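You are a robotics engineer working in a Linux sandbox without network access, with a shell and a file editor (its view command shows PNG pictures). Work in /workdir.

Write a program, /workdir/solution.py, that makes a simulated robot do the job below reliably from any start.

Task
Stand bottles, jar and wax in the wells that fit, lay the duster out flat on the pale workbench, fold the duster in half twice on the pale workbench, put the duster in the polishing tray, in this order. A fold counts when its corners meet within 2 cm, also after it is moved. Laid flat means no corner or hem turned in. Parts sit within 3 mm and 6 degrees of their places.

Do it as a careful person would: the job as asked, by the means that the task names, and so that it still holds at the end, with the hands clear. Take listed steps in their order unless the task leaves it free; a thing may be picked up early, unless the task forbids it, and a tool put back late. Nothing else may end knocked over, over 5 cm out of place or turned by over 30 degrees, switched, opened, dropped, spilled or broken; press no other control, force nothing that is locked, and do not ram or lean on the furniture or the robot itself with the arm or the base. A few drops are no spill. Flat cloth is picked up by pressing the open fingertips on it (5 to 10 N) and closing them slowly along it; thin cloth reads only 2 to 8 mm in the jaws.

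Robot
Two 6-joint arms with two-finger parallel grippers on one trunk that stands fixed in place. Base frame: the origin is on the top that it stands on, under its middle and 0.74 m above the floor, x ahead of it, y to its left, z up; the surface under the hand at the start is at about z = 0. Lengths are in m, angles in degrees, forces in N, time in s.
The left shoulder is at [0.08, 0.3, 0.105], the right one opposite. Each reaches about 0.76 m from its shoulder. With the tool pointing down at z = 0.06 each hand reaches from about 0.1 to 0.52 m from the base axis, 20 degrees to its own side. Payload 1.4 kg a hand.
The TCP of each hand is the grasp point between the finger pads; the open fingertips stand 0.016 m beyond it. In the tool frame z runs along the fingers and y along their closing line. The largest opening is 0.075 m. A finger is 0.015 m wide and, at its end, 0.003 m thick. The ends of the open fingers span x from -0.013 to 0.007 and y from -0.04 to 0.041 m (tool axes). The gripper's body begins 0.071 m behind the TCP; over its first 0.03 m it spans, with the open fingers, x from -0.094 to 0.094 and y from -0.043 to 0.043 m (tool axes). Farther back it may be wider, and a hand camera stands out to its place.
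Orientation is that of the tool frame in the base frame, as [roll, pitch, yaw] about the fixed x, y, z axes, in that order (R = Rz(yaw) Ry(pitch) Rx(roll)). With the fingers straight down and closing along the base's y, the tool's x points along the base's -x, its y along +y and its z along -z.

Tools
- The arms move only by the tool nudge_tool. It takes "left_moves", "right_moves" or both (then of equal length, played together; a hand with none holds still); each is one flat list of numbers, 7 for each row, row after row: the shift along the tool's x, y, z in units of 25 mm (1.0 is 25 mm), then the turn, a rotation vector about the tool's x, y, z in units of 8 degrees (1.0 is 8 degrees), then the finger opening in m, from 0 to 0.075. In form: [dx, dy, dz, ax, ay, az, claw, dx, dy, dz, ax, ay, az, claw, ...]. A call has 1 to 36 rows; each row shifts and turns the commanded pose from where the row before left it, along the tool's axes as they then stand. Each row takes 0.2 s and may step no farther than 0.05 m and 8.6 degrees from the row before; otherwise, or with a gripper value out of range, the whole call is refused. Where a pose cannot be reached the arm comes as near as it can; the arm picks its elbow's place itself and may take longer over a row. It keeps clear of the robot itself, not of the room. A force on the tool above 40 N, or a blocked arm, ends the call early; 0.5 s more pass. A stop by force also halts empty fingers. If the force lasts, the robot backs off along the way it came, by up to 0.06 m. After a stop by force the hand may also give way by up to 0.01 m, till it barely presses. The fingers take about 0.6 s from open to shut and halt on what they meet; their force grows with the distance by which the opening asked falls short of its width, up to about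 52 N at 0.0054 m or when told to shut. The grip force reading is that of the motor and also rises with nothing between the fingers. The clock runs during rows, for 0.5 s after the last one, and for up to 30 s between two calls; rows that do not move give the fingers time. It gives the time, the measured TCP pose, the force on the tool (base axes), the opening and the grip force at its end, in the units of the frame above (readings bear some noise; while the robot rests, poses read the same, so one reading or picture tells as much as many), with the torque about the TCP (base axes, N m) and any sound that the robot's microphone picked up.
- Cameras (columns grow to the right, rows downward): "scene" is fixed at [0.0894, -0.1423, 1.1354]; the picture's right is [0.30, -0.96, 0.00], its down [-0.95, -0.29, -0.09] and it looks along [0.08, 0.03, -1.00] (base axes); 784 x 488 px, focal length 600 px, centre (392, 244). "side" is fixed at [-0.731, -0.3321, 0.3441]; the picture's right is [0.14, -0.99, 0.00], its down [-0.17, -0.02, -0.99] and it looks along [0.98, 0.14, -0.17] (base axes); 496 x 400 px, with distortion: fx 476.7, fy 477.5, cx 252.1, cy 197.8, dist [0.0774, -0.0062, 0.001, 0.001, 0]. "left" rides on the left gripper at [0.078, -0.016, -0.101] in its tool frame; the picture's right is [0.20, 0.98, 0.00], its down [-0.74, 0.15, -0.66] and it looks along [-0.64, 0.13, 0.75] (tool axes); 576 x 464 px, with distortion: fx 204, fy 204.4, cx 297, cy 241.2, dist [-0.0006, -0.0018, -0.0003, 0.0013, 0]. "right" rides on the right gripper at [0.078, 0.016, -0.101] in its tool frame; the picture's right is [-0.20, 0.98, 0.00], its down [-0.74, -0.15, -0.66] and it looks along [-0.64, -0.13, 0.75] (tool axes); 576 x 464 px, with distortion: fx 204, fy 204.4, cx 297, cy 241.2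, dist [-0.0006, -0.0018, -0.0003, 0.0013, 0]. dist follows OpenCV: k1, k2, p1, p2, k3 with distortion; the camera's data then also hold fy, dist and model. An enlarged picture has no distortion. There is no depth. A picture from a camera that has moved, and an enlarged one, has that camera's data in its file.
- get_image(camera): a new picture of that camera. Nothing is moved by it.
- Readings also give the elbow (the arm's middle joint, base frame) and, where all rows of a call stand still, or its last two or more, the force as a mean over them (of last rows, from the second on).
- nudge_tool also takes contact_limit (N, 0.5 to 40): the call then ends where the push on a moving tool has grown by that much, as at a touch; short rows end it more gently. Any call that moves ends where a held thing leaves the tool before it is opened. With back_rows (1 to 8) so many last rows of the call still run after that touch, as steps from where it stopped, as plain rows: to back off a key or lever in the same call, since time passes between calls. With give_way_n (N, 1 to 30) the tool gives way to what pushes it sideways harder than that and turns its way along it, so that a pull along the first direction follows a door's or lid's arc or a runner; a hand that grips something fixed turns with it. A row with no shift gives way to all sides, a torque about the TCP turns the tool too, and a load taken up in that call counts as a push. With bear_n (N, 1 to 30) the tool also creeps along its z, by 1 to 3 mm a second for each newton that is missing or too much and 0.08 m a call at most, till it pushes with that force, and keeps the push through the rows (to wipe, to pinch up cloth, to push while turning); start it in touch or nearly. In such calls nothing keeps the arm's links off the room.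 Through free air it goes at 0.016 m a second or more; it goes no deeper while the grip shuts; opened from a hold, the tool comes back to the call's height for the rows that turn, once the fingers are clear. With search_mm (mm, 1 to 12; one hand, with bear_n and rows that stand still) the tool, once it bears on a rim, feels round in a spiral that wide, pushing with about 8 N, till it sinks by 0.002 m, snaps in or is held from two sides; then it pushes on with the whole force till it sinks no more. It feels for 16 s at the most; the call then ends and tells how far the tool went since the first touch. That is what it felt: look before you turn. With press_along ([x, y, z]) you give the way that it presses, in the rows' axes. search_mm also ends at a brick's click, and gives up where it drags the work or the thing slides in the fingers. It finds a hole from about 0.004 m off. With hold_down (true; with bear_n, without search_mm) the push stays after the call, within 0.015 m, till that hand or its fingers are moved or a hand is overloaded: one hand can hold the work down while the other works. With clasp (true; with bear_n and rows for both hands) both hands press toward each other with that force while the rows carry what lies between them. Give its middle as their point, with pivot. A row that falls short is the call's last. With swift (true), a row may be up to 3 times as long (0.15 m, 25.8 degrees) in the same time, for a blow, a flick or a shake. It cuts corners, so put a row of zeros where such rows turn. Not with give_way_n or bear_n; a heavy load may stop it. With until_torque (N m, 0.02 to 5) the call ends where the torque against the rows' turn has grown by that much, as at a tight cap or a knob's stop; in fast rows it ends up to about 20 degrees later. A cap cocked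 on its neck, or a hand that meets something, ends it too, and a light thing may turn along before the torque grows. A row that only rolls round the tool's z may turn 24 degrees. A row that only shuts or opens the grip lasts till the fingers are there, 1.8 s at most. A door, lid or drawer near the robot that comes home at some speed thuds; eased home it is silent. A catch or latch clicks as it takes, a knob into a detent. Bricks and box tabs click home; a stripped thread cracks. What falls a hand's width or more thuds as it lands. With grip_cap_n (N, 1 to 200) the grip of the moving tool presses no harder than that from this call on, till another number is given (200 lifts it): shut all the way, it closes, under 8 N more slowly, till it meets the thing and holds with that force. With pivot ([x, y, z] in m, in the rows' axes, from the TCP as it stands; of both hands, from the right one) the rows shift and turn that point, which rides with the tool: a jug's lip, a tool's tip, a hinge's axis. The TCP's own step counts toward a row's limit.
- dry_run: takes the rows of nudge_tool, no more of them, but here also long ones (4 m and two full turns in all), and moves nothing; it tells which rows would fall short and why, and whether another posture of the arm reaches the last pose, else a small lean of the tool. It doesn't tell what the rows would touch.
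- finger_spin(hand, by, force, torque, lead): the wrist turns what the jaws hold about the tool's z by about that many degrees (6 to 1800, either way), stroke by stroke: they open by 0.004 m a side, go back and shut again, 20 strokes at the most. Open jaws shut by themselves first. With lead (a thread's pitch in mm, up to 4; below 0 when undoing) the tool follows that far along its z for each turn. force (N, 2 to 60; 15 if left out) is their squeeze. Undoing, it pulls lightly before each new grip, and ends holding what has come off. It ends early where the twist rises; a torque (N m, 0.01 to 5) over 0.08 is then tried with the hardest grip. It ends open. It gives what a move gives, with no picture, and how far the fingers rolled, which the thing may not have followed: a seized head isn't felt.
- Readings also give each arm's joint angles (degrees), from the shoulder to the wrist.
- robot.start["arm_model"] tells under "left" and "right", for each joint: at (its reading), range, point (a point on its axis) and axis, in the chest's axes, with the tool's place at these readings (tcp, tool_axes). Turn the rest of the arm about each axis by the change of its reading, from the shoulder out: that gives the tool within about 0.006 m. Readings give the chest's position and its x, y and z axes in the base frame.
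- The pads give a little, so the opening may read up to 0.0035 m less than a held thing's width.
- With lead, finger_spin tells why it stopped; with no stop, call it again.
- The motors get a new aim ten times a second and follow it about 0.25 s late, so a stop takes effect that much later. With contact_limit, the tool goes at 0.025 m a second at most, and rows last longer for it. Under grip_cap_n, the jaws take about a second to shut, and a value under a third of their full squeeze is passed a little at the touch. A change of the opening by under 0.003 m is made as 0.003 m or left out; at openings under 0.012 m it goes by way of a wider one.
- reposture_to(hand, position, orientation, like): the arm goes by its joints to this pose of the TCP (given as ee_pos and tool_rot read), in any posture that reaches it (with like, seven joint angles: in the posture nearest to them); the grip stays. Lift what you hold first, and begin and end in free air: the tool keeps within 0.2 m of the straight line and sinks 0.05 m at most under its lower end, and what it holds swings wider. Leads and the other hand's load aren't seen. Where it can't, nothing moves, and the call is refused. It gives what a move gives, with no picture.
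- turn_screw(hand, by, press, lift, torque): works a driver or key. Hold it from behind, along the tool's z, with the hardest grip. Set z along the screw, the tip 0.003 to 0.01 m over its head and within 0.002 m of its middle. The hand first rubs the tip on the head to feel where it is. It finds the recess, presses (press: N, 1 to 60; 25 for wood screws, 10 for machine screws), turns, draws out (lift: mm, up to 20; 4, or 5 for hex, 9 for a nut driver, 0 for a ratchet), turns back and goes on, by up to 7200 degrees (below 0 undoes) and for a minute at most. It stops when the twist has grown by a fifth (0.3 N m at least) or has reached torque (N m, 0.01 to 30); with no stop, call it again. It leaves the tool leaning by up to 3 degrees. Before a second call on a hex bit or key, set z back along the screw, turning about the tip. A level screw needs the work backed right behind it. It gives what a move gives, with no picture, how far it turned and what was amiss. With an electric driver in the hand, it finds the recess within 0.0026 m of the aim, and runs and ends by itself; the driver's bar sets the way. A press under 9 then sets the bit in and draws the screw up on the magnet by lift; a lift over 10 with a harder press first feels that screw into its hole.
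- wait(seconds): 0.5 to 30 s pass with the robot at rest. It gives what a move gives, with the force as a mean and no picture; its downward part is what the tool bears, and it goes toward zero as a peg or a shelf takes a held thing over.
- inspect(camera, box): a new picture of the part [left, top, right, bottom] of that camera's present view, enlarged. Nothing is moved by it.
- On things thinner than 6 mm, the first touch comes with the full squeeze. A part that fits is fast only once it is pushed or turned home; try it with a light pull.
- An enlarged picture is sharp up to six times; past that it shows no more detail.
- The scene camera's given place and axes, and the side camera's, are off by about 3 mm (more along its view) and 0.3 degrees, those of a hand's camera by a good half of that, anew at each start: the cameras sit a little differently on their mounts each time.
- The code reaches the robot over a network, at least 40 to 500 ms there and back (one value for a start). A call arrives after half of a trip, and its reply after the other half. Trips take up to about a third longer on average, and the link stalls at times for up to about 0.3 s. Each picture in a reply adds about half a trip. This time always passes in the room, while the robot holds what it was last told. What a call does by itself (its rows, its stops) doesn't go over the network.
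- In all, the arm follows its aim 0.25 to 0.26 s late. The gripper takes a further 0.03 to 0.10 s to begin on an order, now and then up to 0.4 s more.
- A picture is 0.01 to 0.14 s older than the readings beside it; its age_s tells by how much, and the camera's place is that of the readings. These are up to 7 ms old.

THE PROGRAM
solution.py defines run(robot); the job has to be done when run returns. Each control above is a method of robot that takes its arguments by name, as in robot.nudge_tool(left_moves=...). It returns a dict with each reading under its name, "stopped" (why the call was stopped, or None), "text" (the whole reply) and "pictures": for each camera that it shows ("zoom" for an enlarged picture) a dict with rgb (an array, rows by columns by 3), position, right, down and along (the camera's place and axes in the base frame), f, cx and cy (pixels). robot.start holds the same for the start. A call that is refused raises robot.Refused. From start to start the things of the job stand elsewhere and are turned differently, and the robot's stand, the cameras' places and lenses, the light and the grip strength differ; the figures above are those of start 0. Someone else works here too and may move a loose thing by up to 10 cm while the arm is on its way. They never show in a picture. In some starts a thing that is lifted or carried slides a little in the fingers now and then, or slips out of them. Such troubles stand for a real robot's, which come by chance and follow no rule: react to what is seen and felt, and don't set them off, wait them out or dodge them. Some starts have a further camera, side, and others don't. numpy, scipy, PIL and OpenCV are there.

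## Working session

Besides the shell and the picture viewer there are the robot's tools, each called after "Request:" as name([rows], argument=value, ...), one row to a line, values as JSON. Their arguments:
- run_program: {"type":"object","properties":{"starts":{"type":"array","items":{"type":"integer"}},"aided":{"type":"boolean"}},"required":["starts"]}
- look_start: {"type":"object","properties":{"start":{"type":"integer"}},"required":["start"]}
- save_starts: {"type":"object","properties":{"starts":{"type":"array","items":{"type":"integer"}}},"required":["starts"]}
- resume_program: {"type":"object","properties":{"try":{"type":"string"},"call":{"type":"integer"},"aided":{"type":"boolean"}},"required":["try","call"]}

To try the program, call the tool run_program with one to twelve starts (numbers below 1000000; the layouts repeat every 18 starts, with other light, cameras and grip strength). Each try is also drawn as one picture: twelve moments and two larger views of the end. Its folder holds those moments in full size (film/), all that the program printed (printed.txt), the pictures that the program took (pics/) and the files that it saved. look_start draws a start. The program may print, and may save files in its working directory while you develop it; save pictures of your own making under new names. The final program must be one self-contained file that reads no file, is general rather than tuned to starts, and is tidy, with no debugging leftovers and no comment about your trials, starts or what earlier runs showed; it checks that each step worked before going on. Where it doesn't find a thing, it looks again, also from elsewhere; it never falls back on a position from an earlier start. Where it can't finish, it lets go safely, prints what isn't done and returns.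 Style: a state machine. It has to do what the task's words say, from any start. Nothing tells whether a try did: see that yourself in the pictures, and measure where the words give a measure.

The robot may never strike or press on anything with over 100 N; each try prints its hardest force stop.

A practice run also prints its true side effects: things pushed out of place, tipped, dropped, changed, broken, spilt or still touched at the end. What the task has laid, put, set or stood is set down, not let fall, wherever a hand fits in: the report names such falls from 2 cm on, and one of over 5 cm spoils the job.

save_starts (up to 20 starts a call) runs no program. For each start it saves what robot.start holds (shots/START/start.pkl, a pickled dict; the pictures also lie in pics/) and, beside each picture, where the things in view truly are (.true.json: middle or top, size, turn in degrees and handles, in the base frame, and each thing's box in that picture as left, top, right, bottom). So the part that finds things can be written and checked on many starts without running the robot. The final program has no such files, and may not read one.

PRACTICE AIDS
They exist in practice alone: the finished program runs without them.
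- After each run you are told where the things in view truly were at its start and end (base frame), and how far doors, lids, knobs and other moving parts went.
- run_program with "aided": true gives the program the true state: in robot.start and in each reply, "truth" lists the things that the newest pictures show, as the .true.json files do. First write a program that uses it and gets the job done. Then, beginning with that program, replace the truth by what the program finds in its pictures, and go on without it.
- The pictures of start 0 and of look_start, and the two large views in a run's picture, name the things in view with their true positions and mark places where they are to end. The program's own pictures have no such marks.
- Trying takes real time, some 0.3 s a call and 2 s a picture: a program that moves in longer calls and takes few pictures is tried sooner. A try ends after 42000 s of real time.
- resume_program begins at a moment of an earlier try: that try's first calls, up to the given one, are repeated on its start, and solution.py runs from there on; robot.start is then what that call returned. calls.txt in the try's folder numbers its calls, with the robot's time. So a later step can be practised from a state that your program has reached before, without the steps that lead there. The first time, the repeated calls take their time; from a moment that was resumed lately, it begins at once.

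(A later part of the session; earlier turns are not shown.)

```bash
cd /workdir; cat parts/10_base.py parts/20_arm.py
```

```text
"""Stand four containers in their wells, spread and fold a duster, and put it in the tray."""
import contextlib
import functools
import itertools

import cv2
import numpy as np
from scipy import ndimage
from scipy.optimize import least_squares

# ------------------------------------------------------------------ geometry

UP = np.array([0.0, 0.0, 1.0])


class Setback(Exception):
    """A step did not work out; the state machine decides what follows."""


def vec(*parts):
    return np.hstack(parts).astype(float)


def unit(v):
    v = np.asarray(v, float)
    return v / (np.linalg.norm(v) + 1e-12)


def dist(a, b):
    return float(np.linalg.norm(np.asarray(a, float) - b))


def wrap(angle, period=360.0):
    return (angle + period / 2) % period - period / 2


def heading(v):
    return float(np.degrees(np.arctan2(v[1], v[0])))


def toward(angle):
    return np.array([np.cos(np.radians(angle)), np.sin(np.radians(angle))])


def rot_x(angle):
    c, s = np.cos(np.radians(angle)), np.sin(np.radians(angle))
    return np.array([[1, 0, 0], [0, c, -s], [0, s, c]])


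def rot_y(angle):
    c, s = np.cos(np.radians(angle)), np.sin(np.radians(angle))
    return np.array([[c, 0, s], [0, 1, 0], [-s, 0, c]])


def rot_z(angle):
    c, s = np.cos(np.radians(angle)), np.sin(np.radians(angle))
    return np.array([[c, -s, 0], [s, c, 0], [0, 0, 1]])


def rot(vector):
    """Rotation matrix of a rotation vector in degrees."""
    return cv2.Rodrigues(np.radians(np.asarray(vector, float)))[0]


def rotvec(R):
    """Rotation vector of a rotation matrix, in degrees."""
    axis = np.array([R[2, 1] - R[1, 2], R[0, 2] - R[2, 0], R[1, 0] - R[0, 1]]) / 2
    sine = np.linalg.norm(axis)
    return axis * np.degrees(np.arctan2(sine, (np.trace(R) - 1) / 2)) / max(sine, 1e-12)


def upright(yaw):
    """Tool pointing straight down, its camera looking along the heading yaw."""
    return rot_z(yaw) @ np.diag([-1.0, 1.0, -1.0])


def leaning(yaw, lean, lean_heading):
    """As upright, with the fingertips swung out by lean toward lean_heading."""
    return rot_z(lean_heading) @ rot_y(-lean) @ upright(yaw - lean_heading)


def attitude(yaw, lean):
    """Tool axes for a yaw and a lean about the closing line, which keeps the two fingertips level."""
    return leaning(yaw, lean, yaw)


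def patch(low, high, count=7):
    """Points spread over a rectangle of the bench."""
    return np.array([vec(x, y, 0) for x in np.linspace(low[0], high[0], count) for y in np.linspace(low[1], high[1], count)])


# ------------------------------------------------------------------- cameras

def project(cam, points):
    d = np.asarray(points, float) - cam["position"]
    z = np.maximum(d @ cam["along"], 1e-4)
    x, y = d @ cam["right"] / z, d @ cam["down"] / z
    if cam.get("dist") is not None:
        k1, k2, p1, p2, k3 = cam["dist"]
        xs, ys = np.clip(x, -2, 2), np.clip(y, -2, 2)
        r2 = xs * xs + ys * ys
        gain = 1 + r2 * (k1 + r2 * (k2 + r2 * k3))
        x, y = (x * gain + 2 * p1 * xs * ys + p2 * (r2 + 2 * xs * xs),
                y * gain + p1 * (r2 + 2 * ys * ys) + 2 * p2 * xs * ys)
    return np.stack([cam["f"] * x + cam["cx"], cam.get("fy", cam["f"]) * y + cam["cy"]], -1)


def in_picture(cam, pixels, border=0):
    rows, cols = cam["rgb"].shape[:2]
    return ((pixels > border) & (pixels < [cols - border, rows - border])).all(-1)


def sample(image, pixels):
    """Image values at pixel places given in an array of any shape."""
    shape = pixels.shape[:-1]
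    flat = (pixels.reshape(-1, 2) - 0.5).astype(np.float32)
    count = len(flat)
    flat = np.vstack([flat, np.zeros((1000 - count % 1000, 2), np.float32)]).reshape(-1, 1000, 2)
    values = cv2.remap(image, flat[..., 0], flat[..., 1], cv2.INTER_LINEAR, borderMode=cv2.BORDER_REPLICATE)
    return values.reshape(-1, *image.shape[2:])[:count].reshape(*shape, *image.shape[2:])


def carried(cam, R, shift):
    """The camera after the rigid motion x -> R x + shift."""
    return dict(cam, position=R @ cam["position"] + shift,
                right=R @ cam["right"], down=R @ cam["down"], along=R @ cam["along"])


def nudged(cam, change, pivot):
    """The camera shifted (mm) and turned (degrees) about a pivot."""
    R = rot(change[3:])
    return carried(cam, R, pivot - R @ pivot + change[:3] / 1000)


class Grid:
    """A top-down raster of part of the bench; rows run along x, columns along y."""

    def __init__(self, low, high, cell):
        self.low, self.cell = np.array(low, float), cell
        self.shape = tuple(np.ceil((np.array(high) - low) / cell).astype(int))

    def places(self):
        return self.place(np.moveaxis(np.indices(self.shape), 0, -1))

    def place(self, index):
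        return self.low + np.asarray(index) * self.cell

    def index(self, place):
        return (np.asarray(place)[..., :2] - self.low) / self.cell

    def read(self, raster, place):
        i = np.clip(np.rint(self.index(place)).astype(int), 0, np.array(self.shape) - 1)
        return raster[i[..., 0], i[..., 1]]

    def picture(self, cam, z=0.0):
        """The camera's picture laid on the plane z, and which cells it covers."""
        points = np.dstack([self.places(), np.full(self.shape, z)])
        pixels = project(cam, points)
        shrink = self.cell * cam["f"] / max(cam["position"][2], 0.1)
        rgb = cv2.GaussianBlur(cam["rgb"], (0, 0), 0.4 * shrink) if shrink > 1.5 else cam["rgb"]
        return sample(rgb, pixels), in_picture(cam, pixels, 1)


# ---------------------------------------------------------------------- arms

UPPER_ARM, FOREARM, FOREARM_BEND, WRIST = 0.264, 0.2523, 13.76, 0.0738
WRIST_TO_TCP = np.array([0.044, 0.0, 0.1667])
FINGERTIP = np.array([-0.003, 0.0, 0.016])
JOINT_LOW = np.array([-140.0, -80.0, 26.0, -83.0, -80.0, -113.0])
JOINT_HIGH = np.array([140.0, 112.0, 168.0, 83.0, 80.0, 113.0])
OPEN = 0.075
# Spread of the errors that an arm is calibrated for: joint zeros (degrees), base shift (mm),
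# base tilt (degrees), elbow sag (degrees per metre of lever), camera mount (mm, degrees).
ERROR_SPREAD = vec([0.4, 0.5, 1.0, 3, 2.5, 3], [10, 8, 3], [0.25, 0.25], [2.0], [1.7] * 3, [0.2] * 3)


def chain(axis, q):
    """TCP, tool axes and the places of shoulder, elbow, wrist and hand for joint angles q."""
    turn = rot_z(q[0])
    shoulder = axis + 0.02 * turn[:, 0]
    elbow = shoulder + UPPER_ARM * turn @ rot_y(q[1])[:, 2]
    wrist = elbow + FOREARM * turn @ rot_y(q[1] + q[2] - FOREARM_BEND)[:, 2]
    pitch = turn @ rot_y(q[1] + q[2] + q[3])
    hand = wrist + WRIST * pitch[:, 2]
    R = pitch @ rot_x(q[4]) @ rot_z(q[5])
    return hand + R @ WRIST_TO_TCP, R, (shoulder, elbow, wrist, hand)


def solve_chain(axis, p, R):
    """Joint angles for a pose; where it is too far, the elbow's angle lies beyond its limit."""
    hand = p - R @ WRIST_TO_TCP - axis
    yaw = heading(hand)
    local = rot_z(-yaw) @ R
    swing = np.degrees(np.arcsin(np.clip(-local[1, 2], -1, 1)))
    pitch = wrap(heading([local[2, 2], local[0, 2]]) - 120) + 120
    roll = heading((rot_x(-swing) @ rot_y(-pitch) @ local)[:, 0])
    out, up = vec(np.hypot(hand[0], hand[1]) - 0.02, hand[2]) - WRIST * toward(pitch)[::-1]
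    cosine = (out ** 2 + up ** 2 - UPPER_ARM ** 2 - FOREARM ** 2) / (2 * UPPER_ARM * FOREARM)
    bend = np.degrees(np.arccos(np.clip(cosine, -1, 1))) - 200 * max(cosine - 1, 0)
    shoulder = heading([up, out]) - heading(vec(UPPER_ARM, 0) + FOREARM * toward(bend))
    return vec(yaw, shoulder, bend + FOREARM_BEND, pitch - shoulder - bend - FOREARM_BEND, swing, roll)


def slack(q):
    """Degrees that the nearest joint has left to its limit."""
    return float(min((q - JOINT_LOW).min(), (JOINT_HIGH - q).min()))


class Arm:
    """One arm, commanded in true poses; its calibration turns them into motor poses."""

    def __init__(self, rig, name):
        self.rig, self.name = rig, name
        self.side = 1 if name == "left" else -1
        self.axis = np.array([0.06, 0.3 * self.side, 0.105])
        self.errors = np.zeros(len(ERROR_SPREAD))
        self.sightings = []
        self.calibrated = self.holding = self.fell_short = False
        self.attitude = 0.0, 0.0
        self.width = min(self.reading("width"), OPEN)
        self.aim = p, R = self.motor_pose()
        self.camera = carried(rig.reply["pictures"][name], R.T, -R.T @ p)
        self.rest = None, None

    def reading(self, what):
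        return self.rig.reply[f"{self.name}_{what}"]

    def motor_pose(self):
        roll, pitch, yaw = self.reading("tool_rot")
        return vec(self.reading("ee_pos")), rot_z(yaw) @ rot_y(pitch) @ rot_x(roll)

    def motor_joints(self, pose=None):
        return solve_chain(self.axis, *(pose or self.motor_pose()))

    def bearing(self, place):
        return heading(np.asarray(place)[:2] - self.axis[:2])

    def radius(self, place):
        return dist(np.asarray(place)[:2], self.axis[:2])

    @staticmethod
    def joint_errors(q, errors):
        lever = FOREARM * np.sin(np.radians(q[1] + q[2] - FOREARM_BEND)) + 0.1 * np.sin(np.radians(q[1:4].sum()))
        return errors[:6] + vec(0, 0, errors[11] * (lever - 0.25), 0, 0, 0)

    def true_pose(self, q, errors=None):
        errors = self.errors if errors is None else errors
        p, R, _ = chain(self.axis, q + self.joint_errors(q, errors))
        tilt = rot(vec(errors[9:11], 0))
        return self.axis + tilt @ (p - self.axis) + errors[6:9] / 1000, tilt @ R

    def joints_for(self, p, R):
        untilt = rot(vec(-self.errors[9:11], 0))
        q = solve_chain(self.axis, self.axis + untilt @ (p - self.errors[6:9] / 1000 - self.axis), untilt @ R)
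        return q - self.joint_errors(q, self.errors)

    def pose(self):
        return self.true_pose(self.motor_joints())

    def aimed(self):
        return self.true_pose(self.motor_joints(self.aim))

    def tip(self):
        p, R = self.pose()
        return p + R @ FINGERTIP

    def raised(self, height):
        """The aimed pose with the fingertips higher, pitched outward if the arm needs that."""
        p, R = self.aimed()
        tip, across = p + R @ FINGERTIP + height * UP, vec(toward(self.bearing(p) - 90), 0)
        poses = [(tip - axes @ FINGERTIP, axes) for axes in (rot(across * pitch) @ R for pitch in range(0, 31, 2))]
        return max(poses, key=lambda pose: min(slack(self.joints_for(*pose)), 2))

    def true_camera(self, cam, q, errors=None):
        """A picture of this hand's camera with the camera put where it truly was."""
        errors = self.errors if errors is None else errors
        p0, R0, _ = chain(self.axis, q)
        p, R = self.true_pose(q, errors)
        turn = R @ rot(errors[15:18]) @ R0.T
        offset = R0.T @ (cam["position"] - p0) + errors[12:15] / 1000
        return carried(cam, turn, p + R @ offset - turn @ cam["position"])

    def learn(self, cam, q, seen, covariance):
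        """Add a measured place of the hand camera and fit the arm's errors to all so far."""
        bare = [{k: c[k] for k in ("position", "right", "down", "along")} for c in (cam, seen)]
        weight = np.linalg.inv(np.linalg.cholesky(covariance + np.diag([0.6] * 3 + [0.04] * 3)))
        self.sightings.append((bare[0], q, bare[1], weight))
        self.errors = least_squares(self.misfit, self.errors, loss="soft_l1", f_scale=2.0,
                                    x_scale=ERROR_SPREAD).x

    def misfit(self, errors):
        parts = [errors / ERROR_SPREAD]
        for cam, q, seen, weight in self.sightings:
            model = self.true_camera(cam, q, errors)
            turn = sum(np.outer(model[k], seen[k]) for k in ("right", "down", "along"))
            parts.append(weight @ vec(1000 * (model["position"] - seen["position"]), rotvec(turn)))
        return np.concatenate(parts)

    def spheres(self, q, width):
        """Centres and radii of balls that enclose the arm; the fingers' ten come first."""
        p, R = self.true_pose(q)
        shoulder, elbow, wrist, hand = chain(self.axis, q)[2]
        crank = elbow + 0.06 * rot_z(q[0]) @ rot_y(q[1] + q[2] - 90)[:, 2]
        finger = [(-0.003, 0.002, 0.008, 0.008), (-0.012, 0.005, -0.012, 0.014), (-0.008, 0.01, -0.036, 0.015),
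                  (-0.04, 0.01, -0.035, 0.016), (-0.078, 0.01, -0.05, 0.016)]
        balls = [(x, s * (width / 2 + y), z, r) for x, y, z, r in finger for s in (-1, 1)]
        balls += [(x, y, -0.08, 0.026) for x in (-0.02, -0.07) for y in (-0.02, 0.02)]
        balls += [(0.085, -0.016 * self.side, -0.105, 0.02), (0.035, 0, -0.115, 0.015), (-0.044, 0, -0.12, 0.035)]
        balls = np.array(balls)
        motor = hand - 0.066 * rot_z(q[0]) @ rot_y(q[1:4].sum())[:, 0]
        links = [motor, hand, wrist, elbow, crank]
        links += [a + (b - a) * t for a, b in ((shoulder, elbow), (crank, wrist)) for t in (0.25, 0.5, 0.75)]
        return (np.vstack([p + balls[:, :3] @ R.T, links]),
                vec(balls[:, 3], 0.043, 0.045, 0.05, 0.055, 0.045, [0.04] * 6))

    def resting_spheres(self):
        if self.rest[0] is not self.aim:
            self.rest = self.aim, self.spheres(self.motor_joints(self.aim), OPEN)
        return self.rest[1]

    def sweep(self, q0, q1):
        """Joint angles, one set for each row, along a straight line in joint space."""
        poses = [chain(self.axis, q0 + (q1 - q0) * k / 8)[:2] for k in range(9)]
        longest = max(max(dist(a[0], b[0]) / 0.044, np.linalg.norm(rotvec(a[1].T @ b[1])) / 8)
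                      for a, b in zip(poses, poses[1:]))
        count = int(max(1, np.ceil(8 * longest)))
        return [q0 + (q1 - q0) * k / count for k in range(1, count + 1)]

    def rows(self, path, widths):
        rows, (p0, R0) = [], self.aim
        for q, self.width in zip(path, widths):
            p1, R1, _ = chain(self.axis, q)
            rows += vec(R0.T @ (p1 - p0) / 0.025, rotvec(R0.T @ R1) / 8, self.width).tolist()
            p0, R0 = p1, R1
        return rows

    def note_aim(self, path, options):
        """Keep track of the commanded pose, which a stop or a press leaves off the path's end."""
        text, (now, axes) = self.rig.reply["text"], self.motor_pose()
        p, R = chain(self.axis, path[-1])[:2]
        if "the measured one" in text:
            p, R = now, axes
        elif self.rig.reply["stopped"] or "search_mm" in options:
            p, R = now, min((chain(self.axis, q) for q in path), key=lambda pose: dist(pose[0], now))[1]
        elif "bear_n" in options:
            p = vec(p[:2], now[2])
        self.aim, self.fell_short = (p, R), f"{self.name} hand out of reach" in text and dist(p, now) > 0.015

    def play(self, path, width=None, **options):
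        return self.rig.play([self], [path], width, **options)

    def follow(self, poses, **options):
        return self.rig.follow([self], [[pose] for pose in poses], **options)

    def shift(self, by, **options):
        return self.rig.shift([self], by, **options)

    def hold(self, width=None, rows=1, **options):
        return self.rig.hold([self], width, rows, **options)

    def settle(self, p, R):
        self.rig.settle([self], [(p, R)])


def lines(arms, stations, step, turn):
    """For each arm the joint angles, row by row, along straight lines through its poses."""
    paths, last = [[] for _ in arms], [arm.aimed() for arm in arms]
    for poses in stations:
        moves = [(p1 - p0, rotvec(R0.T @ R1)) for (p0, R0), (p1, R1) in zip(last, poses)]
        count = int(np.ceil(max(max(np.linalg.norm(d) / step, np.linalg.norm(w) / turn, 1) for d, w in moves)))
        for arm, path, (p, R), (d, w) in zip(arms, paths, last, moves):
            path += [arm.joints_for(p + d * k / count, R @ rot(w * k / count)) for k in range(1, count + 1)]
        last = poses
    return paths


class Rig:
    """The robot's calls, with the last readings kept."""

    def __init__(self, robot):
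        self.robot, self.reply = robot, robot.start
        self.scene = robot.start["pictures"]["scene"]
        self.arms = [Arm(self, "left"), Arm(self, "right")]

    def other(self, arm):
        return self.arms[arm is self.arms[0]]

    def play(self, arms, paths, width=None, **options):
        """Run joint paths of equal length together; gives why they were stopped, or None."""
        if any(min(map(slack, path)) < min(slack(arm.motor_joints(arm.aim)), 0) - 2 for arm, path in zip(arms, paths)):
            raise Setback("a pose on the way is out of reach")
        widths = [np.broadcast_to(arm.width if width is None else width, len(paths[0])) for arm in arms]
        for first in range(0, len(paths[0]), 36):
            parts = [path[first:first + 36] for path in paths]
            moves = {f"{arm.name}_moves": arm.rows(part, w[first:]) for arm, part, w in zip(arms, parts, widths)}
            self.reply = self.robot.nudge_tool(**moves, **options)
            for arm, part in zip(arms, parts):
                arm.note_aim(part, options)
            if self.reply["stopped"]:
                return self.reply["stopped"]
        return "a hand fell short of its pose" if any(arm.fell_short for arm in arms) else None

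    def follow(self, arms, stations, step=0.04, turn=7.5, **options):
        return self.play(arms, lines(arms, stations, step, turn), **options)

    def shift(self, arms, by, **options):
        return self.follow(arms, [[(p + by, R) for p, R in (arm.aimed() for arm in arms)]], **options)

    def rise(self, arms, height, **options):
        return self.follow(arms, [[arm.raised(height) for arm in arms]], step=0.015, **options)

    def hold(self, arms, width=None, rows=1, **options):
        """Stand still, with a new opening if one is given."""
        return self.play(arms, [[arm.motor_joints(arm.aim)] * rows for arm in arms], width, **options)

    def settle(self, arms, poses, within=0.001):
        """Take out what the soft joints leave between the tools and their poses."""
        for _ in range(3):
            if all(dist(p, now) < within and np.linalg.norm(rotvec(axes.T @ R)) < 700 * within
                   for (p, R), (now, axes) in zip(poses, (arm.pose() for arm in arms))):
                break
            for arm in arms:
                arm.aim = arm.motor_pose()
            if self.follow(arms, [poses]):
                break

    def picture(self, camera):
        return self.robot.get_image(camera=camera)["pictures"][camera]

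    def close_up(self, camera, view, points, pad=4):
        """An enlarged picture of the part of a view that holds the points."""
        size = np.array(view["rgb"].shape[1::-1])
        pixels = project(view, points)
        low = np.clip(pixels.min(0) - pad, 0, size - 24)
        high = np.clip(pixels.max(0) + pad, low + 24, size)
        return self.robot.inspect(camera=camera, box=[int(v) for v in (*low, *high)])["pictures"]["zoom"]
```

```bash
cd /workdir; cat dev/w.py dev/f2.py dev/ed.py; sed -n 1,246p parts/40_room.py | sed -n 120,246p
```

```text
"""dev wrapper round the real program: logs, overlays, checkpoints"""
from h import *
import core
from core import *
import traceback
class G: rec=None; job=None; t0=time.time(); stop=None
def log(*a):
    with open('log.txt','a') as f: print(G.rec.n if G.rec else '',*a,file=f)
def mm(a): return str(np.rint(1000*np.asarray(a,float)).astype(int).tolist()).replace(' ','')
def corners():
    d=G.rec.truth.get('duster',{}); return np.array(d.get('own_corners',np.zeros((4,3))))
def gaps():
    C=corners(); return [int(1000*dist(C[i],C[j])) for i,j in itertools.combinations(range(4),2)]
class QuietRec(Rec):
    def __getattr__(s,name):
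        if name.startswith('__'): raise AttributeError(name)
        def call(**k):
            rep=getattr(s.r,name)(**k); s.n+=1; s.note(rep); s.last=rep
            if s.save and name in('get_image','inspect'):
                c=list(rep['pictures'].values())[0]; f=f"v{s.n:04d}_{k['camera']}{'z' if name=='inspect' else ''}"
                cv2.imwrite(f+'.png',c['rgb'][...,::-1])
                json.dump({**{a:(b.tolist() if hasattr(b,'tolist') else b) for a,b in c.items() if a!='rgb'},'truth':rep.get('truth'),'r':s.readings},open(f+'.json','w'))
            if name in('nudge_tool','wait'):
                odd=[l for l in rep['text'].split('\n') if l.strip() and not l.startswith(('clock','left_','right_','chest','left joints','right joints','stops so far'))]
                if odd: log('   !',' | '.join(odd)[:260])
                s.readings={a:b for a,b in rep.items() if a.startswith(('left','right'))}
            return rep
        return call
def wrap_fn(owner,name,after=None,before=None):
    f=getattr(owner,name)
    def g(*a,**k):
        if before: before(*a,**k)
        r=f(*a,**k)
        if after: after(r,*a,**k)
        return r
    g.__name__=name; setattr(owner,name,g)
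def overlay(o,*a,**k):
    d=G.rec.truth.get('duster',{}); g=o.grid; im=o.rgb[::-1,::-1,::-1].copy()
    def uv(q): i=g.index(q); return (int(g.shape[1]-1-i[1]),int(g.shape[0]-1-i[0]))
    for k,q in enumerate(d.get('own_corners',[])): cv2.circle(im,uv(q),3,(255,0,0),1); cv2.putText(im,str(k),uv(q),0,0.5,(255,0,0),1)
    for t in o.tips(): cv2.line(im,uv(t.place),uv(t.place+0.02*toward(t.inward)),(0,0,255),1)
    try: s=Sheet(o); fit=f'{mm(s.lengths)} stray {1000*s.stray:.0f} whole {int(s.whole)}'
    except Exception as e: fit=repr(e)
    G.last=(f'o{G.rec.n:04d}.png',im,uv); cv2.imwrite(G.last[0],im)
    log('see',mm(corners()),d.get('lies_open'),'top',d.get('top_z'),'share %.2f'%o.share,fit,gaps())
def note_take(H,P,*a,**k):
    C=corners(); log('take',[(p.arm.name[0],mm(p.spot),int(p.yaw),p.lean,'c%d:%d'%(np.linalg.norm(C[:,:2]-p.spot,axis=1).argmin(),1000*np.linalg.norm(C[:,:2]-p.spot,axis=1).min())) for p in P])
    if hasattr(G,'last'):
        f,im,uv=G.last
        for p in P:
            a,b=(uv(p.spot+k*p.width/2*toward(p.yaw+90)) for k in(1,-1)); cv2.line(im,a,b,(0,150,0) if p.arm.side>0 else (150,0,150),2)
        cv2.imwrite(f,im)
def install():
    wrap_fn(core,'see_duster',overlay)
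    wrap_fn(Hands,'take',lambda r,H,P,*a,**k:log('  widths',[p.arm.reading('width') for p in P]),note_take)
    wrap_fn(Spreader,'lay_outward',before=lambda s,p:log('  outward span %.3f turn %d'%(p.span,p.turn)))
    wrap_fn(Spreader,'lay_inward',before=lambda s,p,*g:log('  inward',*g,'span %.3f turn %d'%(p.span,p.turn)))
    wrap_fn(Errand,'run',before=lambda e:log('errand',e.thing.name,e.arm.name,e.lean,np.round(e.yaws),len(e.stops)))
    wrap_fn(Errand,'insert',lambda r,e:log('  insert',r,mm(e.arm.pose()[0]-e.pose(e.room.tray.well(e.thing),0)[0]),e.arm.reading('width')))
    wrap_fn(Container,'fit_top',lambda r,t,cam,l,top:log('  top',mm(r[0]-top[:2]),'%.2f'%r[1]) if cam['position'][2]<0.5 else 0)
    wrap_fn(core,'find_containers',lambda r,room:log('wells',[mm((t.foot-room.tray.well(t))[:2]) for t in room.tray.containers],mm(room.tray.middle),'%.0f'%room.tray.yaw))
    wrap_fn(core,'slide_tray',lambda r,room,g,*a:log('slid',mm(room.tray.middle),'%.0f'%room.tray.yaw,'front %.3f'%room.front))
    def peek(tag):
        def f(r,F,*a,**k):
            rig=F.rig; at=np.mean([a.tip() for a in rig.arms if a.tip()[2]<0.25],0)
            pts=np.array([vec(at[:2]+[a*.13,b*.13],z) for a in(-1,1) for b in(-1,1) for z in(0,at[2]+0.03)])
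            if 'side' in G.rec.start['pictures']: rig.close_up('side',G.rec.start['pictures']['side'],pts)
            else: rig.close_up('scene',rig.scene,pts)
            log(' ',tag,[a.reading('width') for a in rig.arms],[mm(a.tip()) for a in rig.arms],mm(corners()),gaps())
        return f
    wrap_fn(Folder,'grip_hem',peek('hem'))
    def mark(F,tag):
        if tag in('before','in','traced','shut'):
            F.far.hold(); G.rec.inspect(camera=F.far.name,box=[180,110,420,290]); log('   ',tag,[float(a.reading('width')) for a in F.rig.arms],mm(F.far.tip()),mm(corners()))
            if tag in('before','shut') and 'side' in G.rec.start['pictures']: F.rig.close_up('side',G.rec.start['pictures']['side'],np.array([vec(F.far.tip()[:2]+[a*.06,F.side*b],z) for a in(-1,1) for b in(-.03,.15) for z in(0,.06)]))
        else: peek(tag)(0,F)
    Folder.mark=mark
    wrap_fn(End,'tunnel',lambda r,e,cam:log('  tunnel',mm(r[0]),'h',mm(r[1]),'outer',mm(e.outer),mm(corners())))
    wrap_fn(Folder,'trailing_corner',lambda r,F,e:log('  trailing',mm(r[0]),'%.1f'%r[1],'expected',mm(e),mm(corners())))
    wrap_fn(Folder,'release',peek('released'),lambda F,*a:peek('laid')(0,F))
    wrap_fn(Hands,'push',before=lambda H,P:log('push',[(mm(p.spot),mm(p.drift[:2]),p.yaw,p.lean) for p in P]))
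    wrap_fn(Spreader,'toss',before=lambda *a:log('toss'))
    for name in STATES:
        def make(name,f=getattr(Job,name)):
            def g(job):
                G.job=job; rec=job.rig.robot; job.rig.robot=None
                pickle.dump((job,name,rec.n,rec.truth),open(f'ck{rec.n:04d}.pkl','wb')); job.rig.robot=rec
                log('==',name,'t=%.0f wall %.0f cpu %.0f'%(rec.clock,time.time()-G.t0,time.process_time()))
                if name==G.stop: return 'done'
                try: return f(job)
                except Exception as e:
                    log('  XX',repr(e),'<',' < '.join(fr.name for fr in traceback.extract_tb(e.__traceback__)[::-1] if fr.name!='g')); raise
            g.__name__=name; return g
        setattr(Job,name,make(name))
def fresh(robot,stop=None,**limits):
    for k,v in limits.items(): STATES[k]=(v,STATES[k][1])
    G.rec=QuietRec(robot); G.stop=stop; install(); core.run(G.rec); log('end')
def load_job(robot,run,n):
    job,name,n,tr=pickle.load(open(f'/workdir/runs/{run}/ck{n:04d}.pkl','rb')); G.rec=job.rig.robot=QuietRec(robot,n); G.rec.truth=tr; G.job=job
    return job,name
def go(job,state,stop=None,**limits):
    """the program's own loop from a state on"""
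    G.stop=stop; entered=dict.fromkeys(STATES,0)
    while state!='done':
        entered[state]+=1
        if entered[state]>limits.get(state,STATES[state][0]): log('limit',state); break
        try: state=getattr(job,state)()
        except (Setback,G.rec.r.Refused) as t: job.let_go()
    log('end')
from w import *
def peek(F,tag,at,size=0.2,top=0.06):
    rig=F.rig; pts=np.array([vec(at[:2]+np.array([a*.11,b*size]),z) for a in(-1,1) for b in(-1,1) for z in(0,top)])
    if 'side' in G.side: rig.close_up('side',G.side['side'],pts)
    else: rig.close_up('scene',rig.scene,pts)
    log(' ',tag,[float(a.reading('width')) for a in rig.arms],[mm(a.tip()) for a in rig.arms],mm(corners()),gaps())
GIVE=(3,10,4)
def ridge(F,outline,gather=0.07,bias=0.0,force=7,end=0.09):
    sheet=Sheet(outline); right,left=sheet.ends(vec(0,1)); along=unit(left-right); middle=sheet.middle+bias*toward(heading(along)-90)
    P=F.hands.together(*(F.hands.pinches(arm,middle+arm.side*(end+gather/2)*along,heading(along)-90,OPEN,-arm.side*gather/2*along) for arm in F.rig.arms))
    log('ridge',[(mm(p.spot),p.lean) for p in P])
    F.hands.come_down(P)
    steps=np.linspace(0,1,9); F.hands.press(P,vec([0]*9,steps,1,1),None,force)
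    peek(F,'pushed',middle)
    F.rig.rise(F.rig.arms,0.07); peek(F,'left',middle)
def wishes(F,spots,z,w,yaw=0): return [Wish(arm,vec(spots[arm is F.near],z),upright(yaw),w,GIVE) for arm in F.rig.arms]
def straddle(F,outline,z=0.02,bias=0.0):
    sheet=Sheet(outline); closed,loose=sheet.ends(vec(1,0)); across=unit(loose-closed); off=vec(0,bias*F.side); arms=F.rig.arms
    spots=[closed+0.022*across+off,loose-0.019*across+off]
    course=grant(F.room,[wishes(F,spots,h,OPEN,heading(across)) for h in(z,0.045,0.07,0.09)])[::-1]
    log('straddle',mm(spots))
    for arm,pose in zip(arms,course[0]): F.room.travel(arm,arm.joints_for(*pose),OPEN)
    F.rig.follow(arms,course[1:3],step=0.015); F.rig.settle(arms,course[2])
    F.rig.follow(arms,course[3:],step=0.01); F.rig.settle(arms,course[3]); peek(F,'down',sheet.middle)
    F.rig.hold(arms,vec(np.arange(0.069,0.0125,-0.007),0,0,0),12); F.rig.hold(arms,rows=2,grip_cap_n=40); F.rig.hold(arms,grip_cap_n=200); peek(F,'shut',sheet.middle)
    for a in arms: a.holding=True
    return spots
def abreast(F,x,span,stations):
    return grant(F.room,[wishes(F,[vec(x+k*span/2,F.side*y) for k in(-1,1)],z,w) for y,z,w in stations])
def lay(F,spots,L=0.15):
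    (x,y),span=np.mean(spots,0)*[1,F.side],dist(*spots)+0.003; arms=F.rig.arms
    lift=[(y,z,0) for z in(0.04,0.08,0.13,L+0.025)]
    lay=[(y,z,0) for y,z in((0.1,L+0.025),(0.18,L+0.022),(0.265,L+0.018),(0.26,L+0.003),(0.17,L-0.022),(0.11,0.09),(0.06,0.045),(0.025,0.015))]
    leave=[(0.01,0.02,0.03),(-0.02,0.022,0.03),(-0.045,0.028,0.03),(-0.05,0.07,0.03)]
    course=abreast(F,x,span,lift+lay+leave)
    F.hands.run(arms,lines(arms,course[:4]+course[3:4]*3,0.02,7.5)); peek(F,'hang',vec(x,y*F.side),0.12,0.2)
    F.hands.run(arms,lines(arms,course[4:7]+course[6:7]*3,0.025,7.5)); peek(F,'out',vec(x,0.25*F.side),0.12,0.2)
    F.hands.run(arms,lines(arms,course[7:9],0.015,7.5)); peek(F,'touch',vec(x,0.2*F.side),0.12,0.16)
    F.hands.run(arms,lines(arms,course[9:-4],0.02,7.5))
    F.release(course[-4:],0.03)
def start(robot,run,n):
    job,name=load_job(robot,run,n); G.side={'side':load(glob.glob(f'/workdir/shots/{run.split("start")[1]}/pics/*side.png')[0])} if glob.glob(f'/workdir/shots/{run.split("start")[1]}/pics/*side.png') else {}
    G.rec.start=dict(G.rec.start,pictures=dict(G.rec.start.get('pictures',{}),**G.side)); install(); return job
def lag(F,tag,at,pic=True):
    rig=F.rig; pts=np.array([vec(at[:2]+np.array([a*.03,b*.05]),z) for a in(-1,1) for b in(-1,1) for z in(0,0.045)])
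    rig.close_up('side',G.side['side'],pts); C=corners(); o=np.argsort(C[:,1]); lo,hi=sorted(o[:2]),sorted(o[2:])
    log('   ',tag,'w',float(F.near.reading('width')),'z',mm(F.near.tip()[2]),'len',mm([C[0,1]-C[1,1],C[3,1]-C[2,1]]),'d',mm((C[0]-C[3])[:2]),mm((C[1]-C[2])[:2]))
def trial(F,spot,yaw,ends,force,z,pace=0.005):
    H,arm=F.hands,F.near; log('trial',mm(spot),ends,force,z); p=F.upright_pinch(arm,spot,yaw,OPEN)
    if arm.tip()[2]>0.1: F.come_over(p,0.014)
    else: arm.hold(OPEN,2); arm.follow([p.pose(0.014)]); arm.settle(*p.pose(0.014))
    arm.follow([p.pose(0.006)],step=0.008); lag(F,'before',spot)
    for end in ends:
        arm.hold(OPEN,3); H.stroke([p],closing(OPEN,end,pace),force); arm.follow([p.pose(z)]*2,step=0.008); lag(F,'stroke',spot)
    ws=vec(np.arange(end-0.008,0.013,-0.008),0,0,0); arm.hold(ws,len(ws)); arm.hold(rows=2,grip_cap_n=40); arm.hold(grip_cap_n=200); lag(F,'shut',spot)
    arm.follow([p.pose(0.06)],step=0.015); lag(F,'up',vec(spot,0)); arm.follow([p.pose(0.012)],step=0.015)
    for k,w in enumerate((0.025,0.025,0.03)):
        arm.follow([p.pose(0.014)]); arm.hold(w,2); arm.follow([p.pose(0.005)],step=0.008); H.stroke([p],[w]*7+list(np.arange(w,OPEN,0.007))+[OPEN]*2,6)
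    arm.follow([p.pose(0.03)],step=0.015); lag(F,'undone',spot)
def come_over(F,pinch,height,hold_z=0.03):
    arm,other,pose=pinch.arm,F.rig.other(pinch.arm),pinch.pose(height)
    ws=[Wish(arm,vec(pinch.spot,0.065),pinch.R,pinch.width,(10,10,10))]
    if other.holding:
        place=vec(other.tip()[:2],hold_z)
        aside=grant(F.room,[[Wish(other,place,upright(other.attitude[0]),give=(3,10,3)),Wish(arm,vec(pinch.spot,0.008),pose[1],pinch.width,FIXED)]])[0][0]
        log('   aside',ang(aside[1])); other.follow([aside],step=0.015); other.settle(*aside); ws.append(Wish(other,place,aside[1],give=FIXED))
    F.room.travel(arm,arm.joints_for(*grant(F.room,[ws])[0][0]),pinch.width)
    arm.follow([pose],step=0.015); arm.settle(*pose)
def ang(Rm):
    yaw=heading(Rm[:,1])-90; roll=np.degrees(np.arcsin(Rm[2,1])); z=rot_z(-yaw)@Rm[:,2]
    return 'yaw%4d roll%4d lean%4d'%(yaw,roll,np.degrees(np.arctan2(z[0],-z[2])))
def ruck2(F,p,ends,z):
    H,arm=F.hands,p.arm; come_over(F,p,0.016); arm.follow([p.pose(0.006)],step=0.008); lag(F,'before',p.spot)
    for k,end in enumerate(ends):
        if k: arm.follow([p.pose(0.018)]*2,step=0.008); arm.hold(OPEN,3); arm.follow([p.pose(0.007)],step=0.008)
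        H.stroke([p],closing(OPEN,end,0.005),8); lag(F,'stroke',p.spot)
    arm.follow([p.pose(z+0.005)]*2,step=0.008); lag(F,'raised',p.spot)
    arm.hold(0.0,3); H.clamp([p],0.0); lag(F,'shut',p.spot); log('   w',[float(a.reading('width')) for a in F.rig.arms])
def take2(F,o,ends_e,ends_c,z=0.018,bias=0.0,lean_c=0):
    closed,loose=Sheet(o).ends(vec(1,0)); v=unit(loose-closed); off=vec(0,bias*F.side)
    spots=[closed+0.022*v+off,loose-0.018*v+off]
    ruck2(F,F.upright_pinch(F.near,spots[1],heading(v),OPEN),ends_e,z)
    ruck2(F,Pinch(F.far,spots[0],heading(v),lean_c,OPEN),ends_c,z)
    return spots
def strokes(F,p,ends):
    H,arm=F.hands,p.arm; arm.follow([p.pose(0.006)],step=0.008)
    for k,end in enumerate(ends):
        if k: arm.follow([p.pose(0.018)]*2,step=0.008); arm.hold(OPEN,3); arm.follow([p.pose(0.007)],step=0.008)
        H.stroke([p],closing(OPEN,end,0.005),8); lag(F,'stroke',p.spot); log('     tip',mm(arm.tip()),mm(corners()[:,:2]))
def shut(F,p,z,lean):
    arm=p.arm; q=Pinch(arm,p.spot,p.yaw,lean,OPEN)
    arm.follow([p.pose(z+0.005),q.pose(z+0.002)],step=0.008); arm.settle(*q.pose(z))
    for k in range(4):
        arm.hold(vec(0.013,0,0,0),4); F.hands.clamp([q],0.0); lag(F,'shut',p.spot); log('     w',[float(a.reading('width')) for a in F.rig.arms],mm(arm.tip()),mm(corners()[:,:2]))
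        if arm.reading('width')<0.005: break
        arm.hold(0.025,2); arm.follow([(q.pose(z)[0]+[0,0.005*(-1)**k,0],q.pose(z)[1])])
def take3(F,o,ends_e,ends_c,z=0.018,bias=0.0,lean_e=-42,lean_c=10,lean_c2=30):
    closed,loose=Sheet(o).ends(vec(1,0)); v=unit(loose-closed); off=vec(0,bias*F.side)
    spots=[closed+0.022*v+off,loose-0.018*v+off]
    p=F.upright_pinch(F.near,spots[1],heading(v),OPEN); F.come_over(p,0.016); strokes(F,p,ends_e); shut(F,p,z,lean_e)
    p=Pinch(F.far,spots[0],heading(v),lean_c,OPEN); arm=F.far
    log('   gaps',[mm(F.room.clearance(arm,arm.joints_for(*p.pose(h)),OPEN,touching=True)) for h in(0,0.03,0.065)],mm(F.room.clearance(F.near,F.near.motor_joints(),0,touching=True,others=False)))
    ws=[Wish(arm,vec(p.spot,0.065),p.R,OPEN,(10,10,10)),Wish(F.near,F.near.tip(),F.near.pose()[1],give=FIXED)]
    F.room.travel(arm,arm.joints_for(*grant(F.room,[ws])[0][0]),OPEN); arm.follow([p.pose(0.016)],step=0.015); arm.settle(*p.pose(0.016))
    strokes(F,p,ends_c); shut(F,p,z,lean_c2)
    return spots
def shut(F,p,z):
    arm=p.arm; arm.follow([p.pose(z+0.005)]*2,step=0.008)
    for k in range(4):
        ws=vec(np.arange(arm.width-0.004,0.0125,-0.004),0,0,0); arm.hold(ws,len(ws)); F.hands.clamp([p],0.0); lag(F,'shut',p.spot); log('     w',[float(a.reading('width')) for a in F.rig.arms],mm(arm.tip()),mm(corners()[:,:2]))
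        if arm.reading('width')<0.005: break
        arm.hold(0.025,2); arm.follow([(p.pose(z+0.005)[0]+[0,0.005*(-1)**k,0],p.pose(z)[1])])
def take3(F,o,ends_e,ends_c,z=0.018,bias=0.0,lean_c=20):
    closed,loose=Sheet(o).ends(vec(1,0)); v=unit(loose-closed); off=vec(0,bias*F.side)
    spots=[closed+0.022*v+off,loose-0.018*v+off]
    p=F.upright_pinch(F.near,spots[1],heading(v),OPEN); F.come_over(p,0.016); strokes(F,p,ends_e); shut(F,p,z)
    p=Pinch(F.far,spots[0],heading(v),lean_c,OPEN); arm=F.far
    aside=grant(F.room,[[Wish(F.near,vec(spots[1],0.025),upright(heading(v)),give=(3,10,3)),Wish(arm,vec(p.spot,0.012),p.R,OPEN,FIXED)]])[0][0]
    log('   aside',ang(aside[1])); F.near.follow([aside],step=0.015); F.near.settle(*aside)
    held=Wish(F.near,vec(spots[1],0.025),aside[1],give=FIXED)
    way=[c[0] for c in grant(F.room,[[Wish(arm,vec(p.spot-[0,dy*F.side],h),p.R,OPEN,(10,10,10)),held] for dy,h in((0,0.05),(0.03,0.07),(0.08,0.09))])][::-1]
    F.room.travel(arm,arm.joints_for(*way[0]),OPEN); arm.follow(way[1:]+[p.pose(0.018)],step=0.015); arm.settle(*p.pose(0.018)); lag(F,'over',p.spot); peek(F,'over',p.spot+[0.07,0])
    strokes(F,p,ends_c); shut(F,p,z)
    return spots
import re
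def sub(f,a,b,n=1):
    p='/workdir/parts/'+f; t=open(p).read(); assert t.count(a)>=1,(f,a); assert n==0 or t.count(a)==n,(f,a,t.count(a)); open(p,'w').write(t.replace(a,b))
def between(f,a,b,new):
    p='/workdir/parts/'+f; t=open(p).read(); i=t.index(a); j=t.index(b,i+1) if b else len(t); open(p,'w').write(t[:i]+new+t[j:])
        waiting = sorted(self.rig.arms, key=lambda arm: arm.tip()[2])
        for arm in waiting:
            if self.hidden(arm, arm.motor_joints(arm.aim), points).any() or arm.tip()[2] < 0.15:
                if not self.stand_aside(arm, lambda q: self.hidden(arm, q, points).mean()) and len(waiting) == 2:
                    self.make_way(arm, [arm.motor_joints()], 0.1)
                    waiting.append(arm)

    def stand_aside(self, arm, cost):
        """Raise an arm to the posture of least cost that it can get to; tells whether there was one."""
        now = arm.motor_joints(arm.aim)
        spots = [vec(arm.side * bearing, *posture, 0, 0) for bearing in range(-50, 111, 10) for posture in RAISED]
        spots = [q for q in spots if self.clearance(arm, q) > 0.03 and arm.side * arm.true_pose(q)[0][1] > 0.12]
        for q in sorted(spots, key=lambda q: cost(q) + abs(q - now).sum() / 20000)[:15]:
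            path = self.route(arm, q, 0.02 if arm.calibrated else 0.04)
            if abs(q - now).max() < 1 or (path and not arm.play(path)):
                return True
        return False

    def arm_mask(self, cam):
        """Where the arms show in a picture of the scene camera."""
        mask = np.zeros(cam["rgb"].shape[:2], np.uint8)
        for arm in self.rig.arms:
            centres, radii = arm.resting_spheres()
            sizes = cam["f"] * (radii + 0.012) / ((centres - cam["position"]) @ cam["along"])
            for pixel, size in zip(project(cam, centres), sizes):
                cv2.circle(mask, tuple(int(v) for v in pixel), int(size), 1, -1)
        return mask


# ---------------------------------------------------------------- calibration

def hand_camera_at(arm, q):
    """The hand camera as it would stand at joint angles q."""
    p, R = arm.true_pose(q)
    return carried(arm.camera, R, p)


def hand_picture(rig, arm):
    arm.hold()
    return arm.true_camera(rig.picture(arm.name), arm.motor_joints())


def hand_close_up(rig, arm, points):
    """An enlarged picture of the points by a hand's camera."""
    arm.hold()
    q = arm.motor_joints()
    return arm.true_camera(rig.close_up(arm.name, hand_camera_at(arm, q), points, 12), q)


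def in_hand_view(cam, points):
    """Which points show in a hand picture beside and above the fingers."""
    pixels = project(cam, points)
    size = np.array(cam["rgb"].shape[1::-1])
    u, v = (pixels / size).T
    return in_picture(cam, pixels, 10) & ((v < 0.46) | ((abs(u - 0.5) > 0.27) & (v < 0.62)))


def look_at(room, arm, points):
    """A picture of the points by a hand camera, from where it sees most of them and steeply."""
    random, views = np.random.default_rng(0), []
    for q in random.uniform([-110, -40, 30, 0, -70, -100], [110, 50, 120, 78, 70, 100], (3000, 6)):
        cam = hand_camera_at(arm, q)
        steepness = unit(cam["position"] - points.mean(0))[2]
        views.append((in_hand_view(cam, points).mean() + 0.5 * steepness, q))
    for _, q in sorted(views, key=lambda view: -view[0]):
        if arm.true_pose(q)[0][2] > 0.15 and room.clearance(arm, q, others=False) > 0.04:
            room.make_way(arm, [q])
            if room.route(arm, q, 0.02):
                room.travel(arm, q, OPEN)
                cam = hand_picture(room.rig, arm)
                room.survey(cam)
                return cam
    raise Setback(f"the {arm.name} hand has nowhere to look from")


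def tray_views(room, arm, count):
    """Postures, as unlike each other as can be, from which the hand camera sees the tray well."""
    tray, random = room.tray, np.random.default_rng(0)
    wells = np.array([tray.well(thing) for thing in tray.containers])
    views = []
    for _ in range(6000):
        p = vec(random.uniform(0.1, 0.55), arm.side * random.uniform(-0.12, 0.38), random.uniform(0.11, 0.22))
        bearing = arm.bearing(p)
        R = leaning(bearing + random.uniform(-110, 110), random.uniform(0, 40), bearing + random.uniform(-50, 50))
        q = arm.joints_for(p, R)
        if slack(q) < 4:
            continue
        cam = hand_camera_at(arm, q)
        if (in_hand_view(cam, wells).sum() >= 3 and in_hand_view(cam, tray.outline()).sum() >= 2
                and dist(cam["position"], vec(tray.middle, 0)) < 0.42 and room.clearance(arm, q, others=False) > 0.045):
            views.append((dist(cam["position"], wells.mean(0)), q))
    views = [q for _, q in sorted(views, key=lambda v: v[0])[:max(len(views) // 2, 3 * count)]]
    chosen = views[:1]
    while len(chosen) < min(count, len(views)):
        chosen.append(max(views, key=lambda q: min(dist(q, other) for other in chosen)))
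    order = chosen[:1]
    while len(order) < len(chosen):
        order.append(min((q for q in chosen if not any(q is o for o in order)), key=lambda q: dist(q, order[-1])))
    return order


def sight_tray(room, arm):
    """Locate the hand camera by the tray, and learn from that."""
    cam, q = room.rig.picture(arm.name), arm.motor_joints()
    unsure = len(arm.sightings) < 3
    spread = vec([12] * 3, [3] * 3) if unsure else vec([5] * 3, [1.2] * 3)
    seen, covariance, agreement = room.tray.locate_camera(arm.true_camera(cam, q), arm.pose()[0] + 0.1 * UP,
                                                          spread, unsure)
    if agreement > 0.5:
        arm.learn(cam, q, seen, covariance)
        room.survey(seen)


def calibrate(room, arm):
    """Show the tray to the hand camera from several postures and fit the arm's errors."""
    arm.sightings, arm.errors = [], 0 * arm.errors
    for q in tray_views(room, arm, 9):
        room.make_way(arm, [q])
        if room.route(arm, q, 0.04):
            room.travel(arm, q, OPEN)
            arm.hold()
            sight_tray(room, arm)
    misfit = abs(arm.misfit(arm.errors))[len(arm.errors):]
    if len(arm.sightings) < 5 or np.median(misfit) > 1.5:
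        raise Setback(f"the {arm.name} arm could not be calibrated")
    arm.calibrated = True
```

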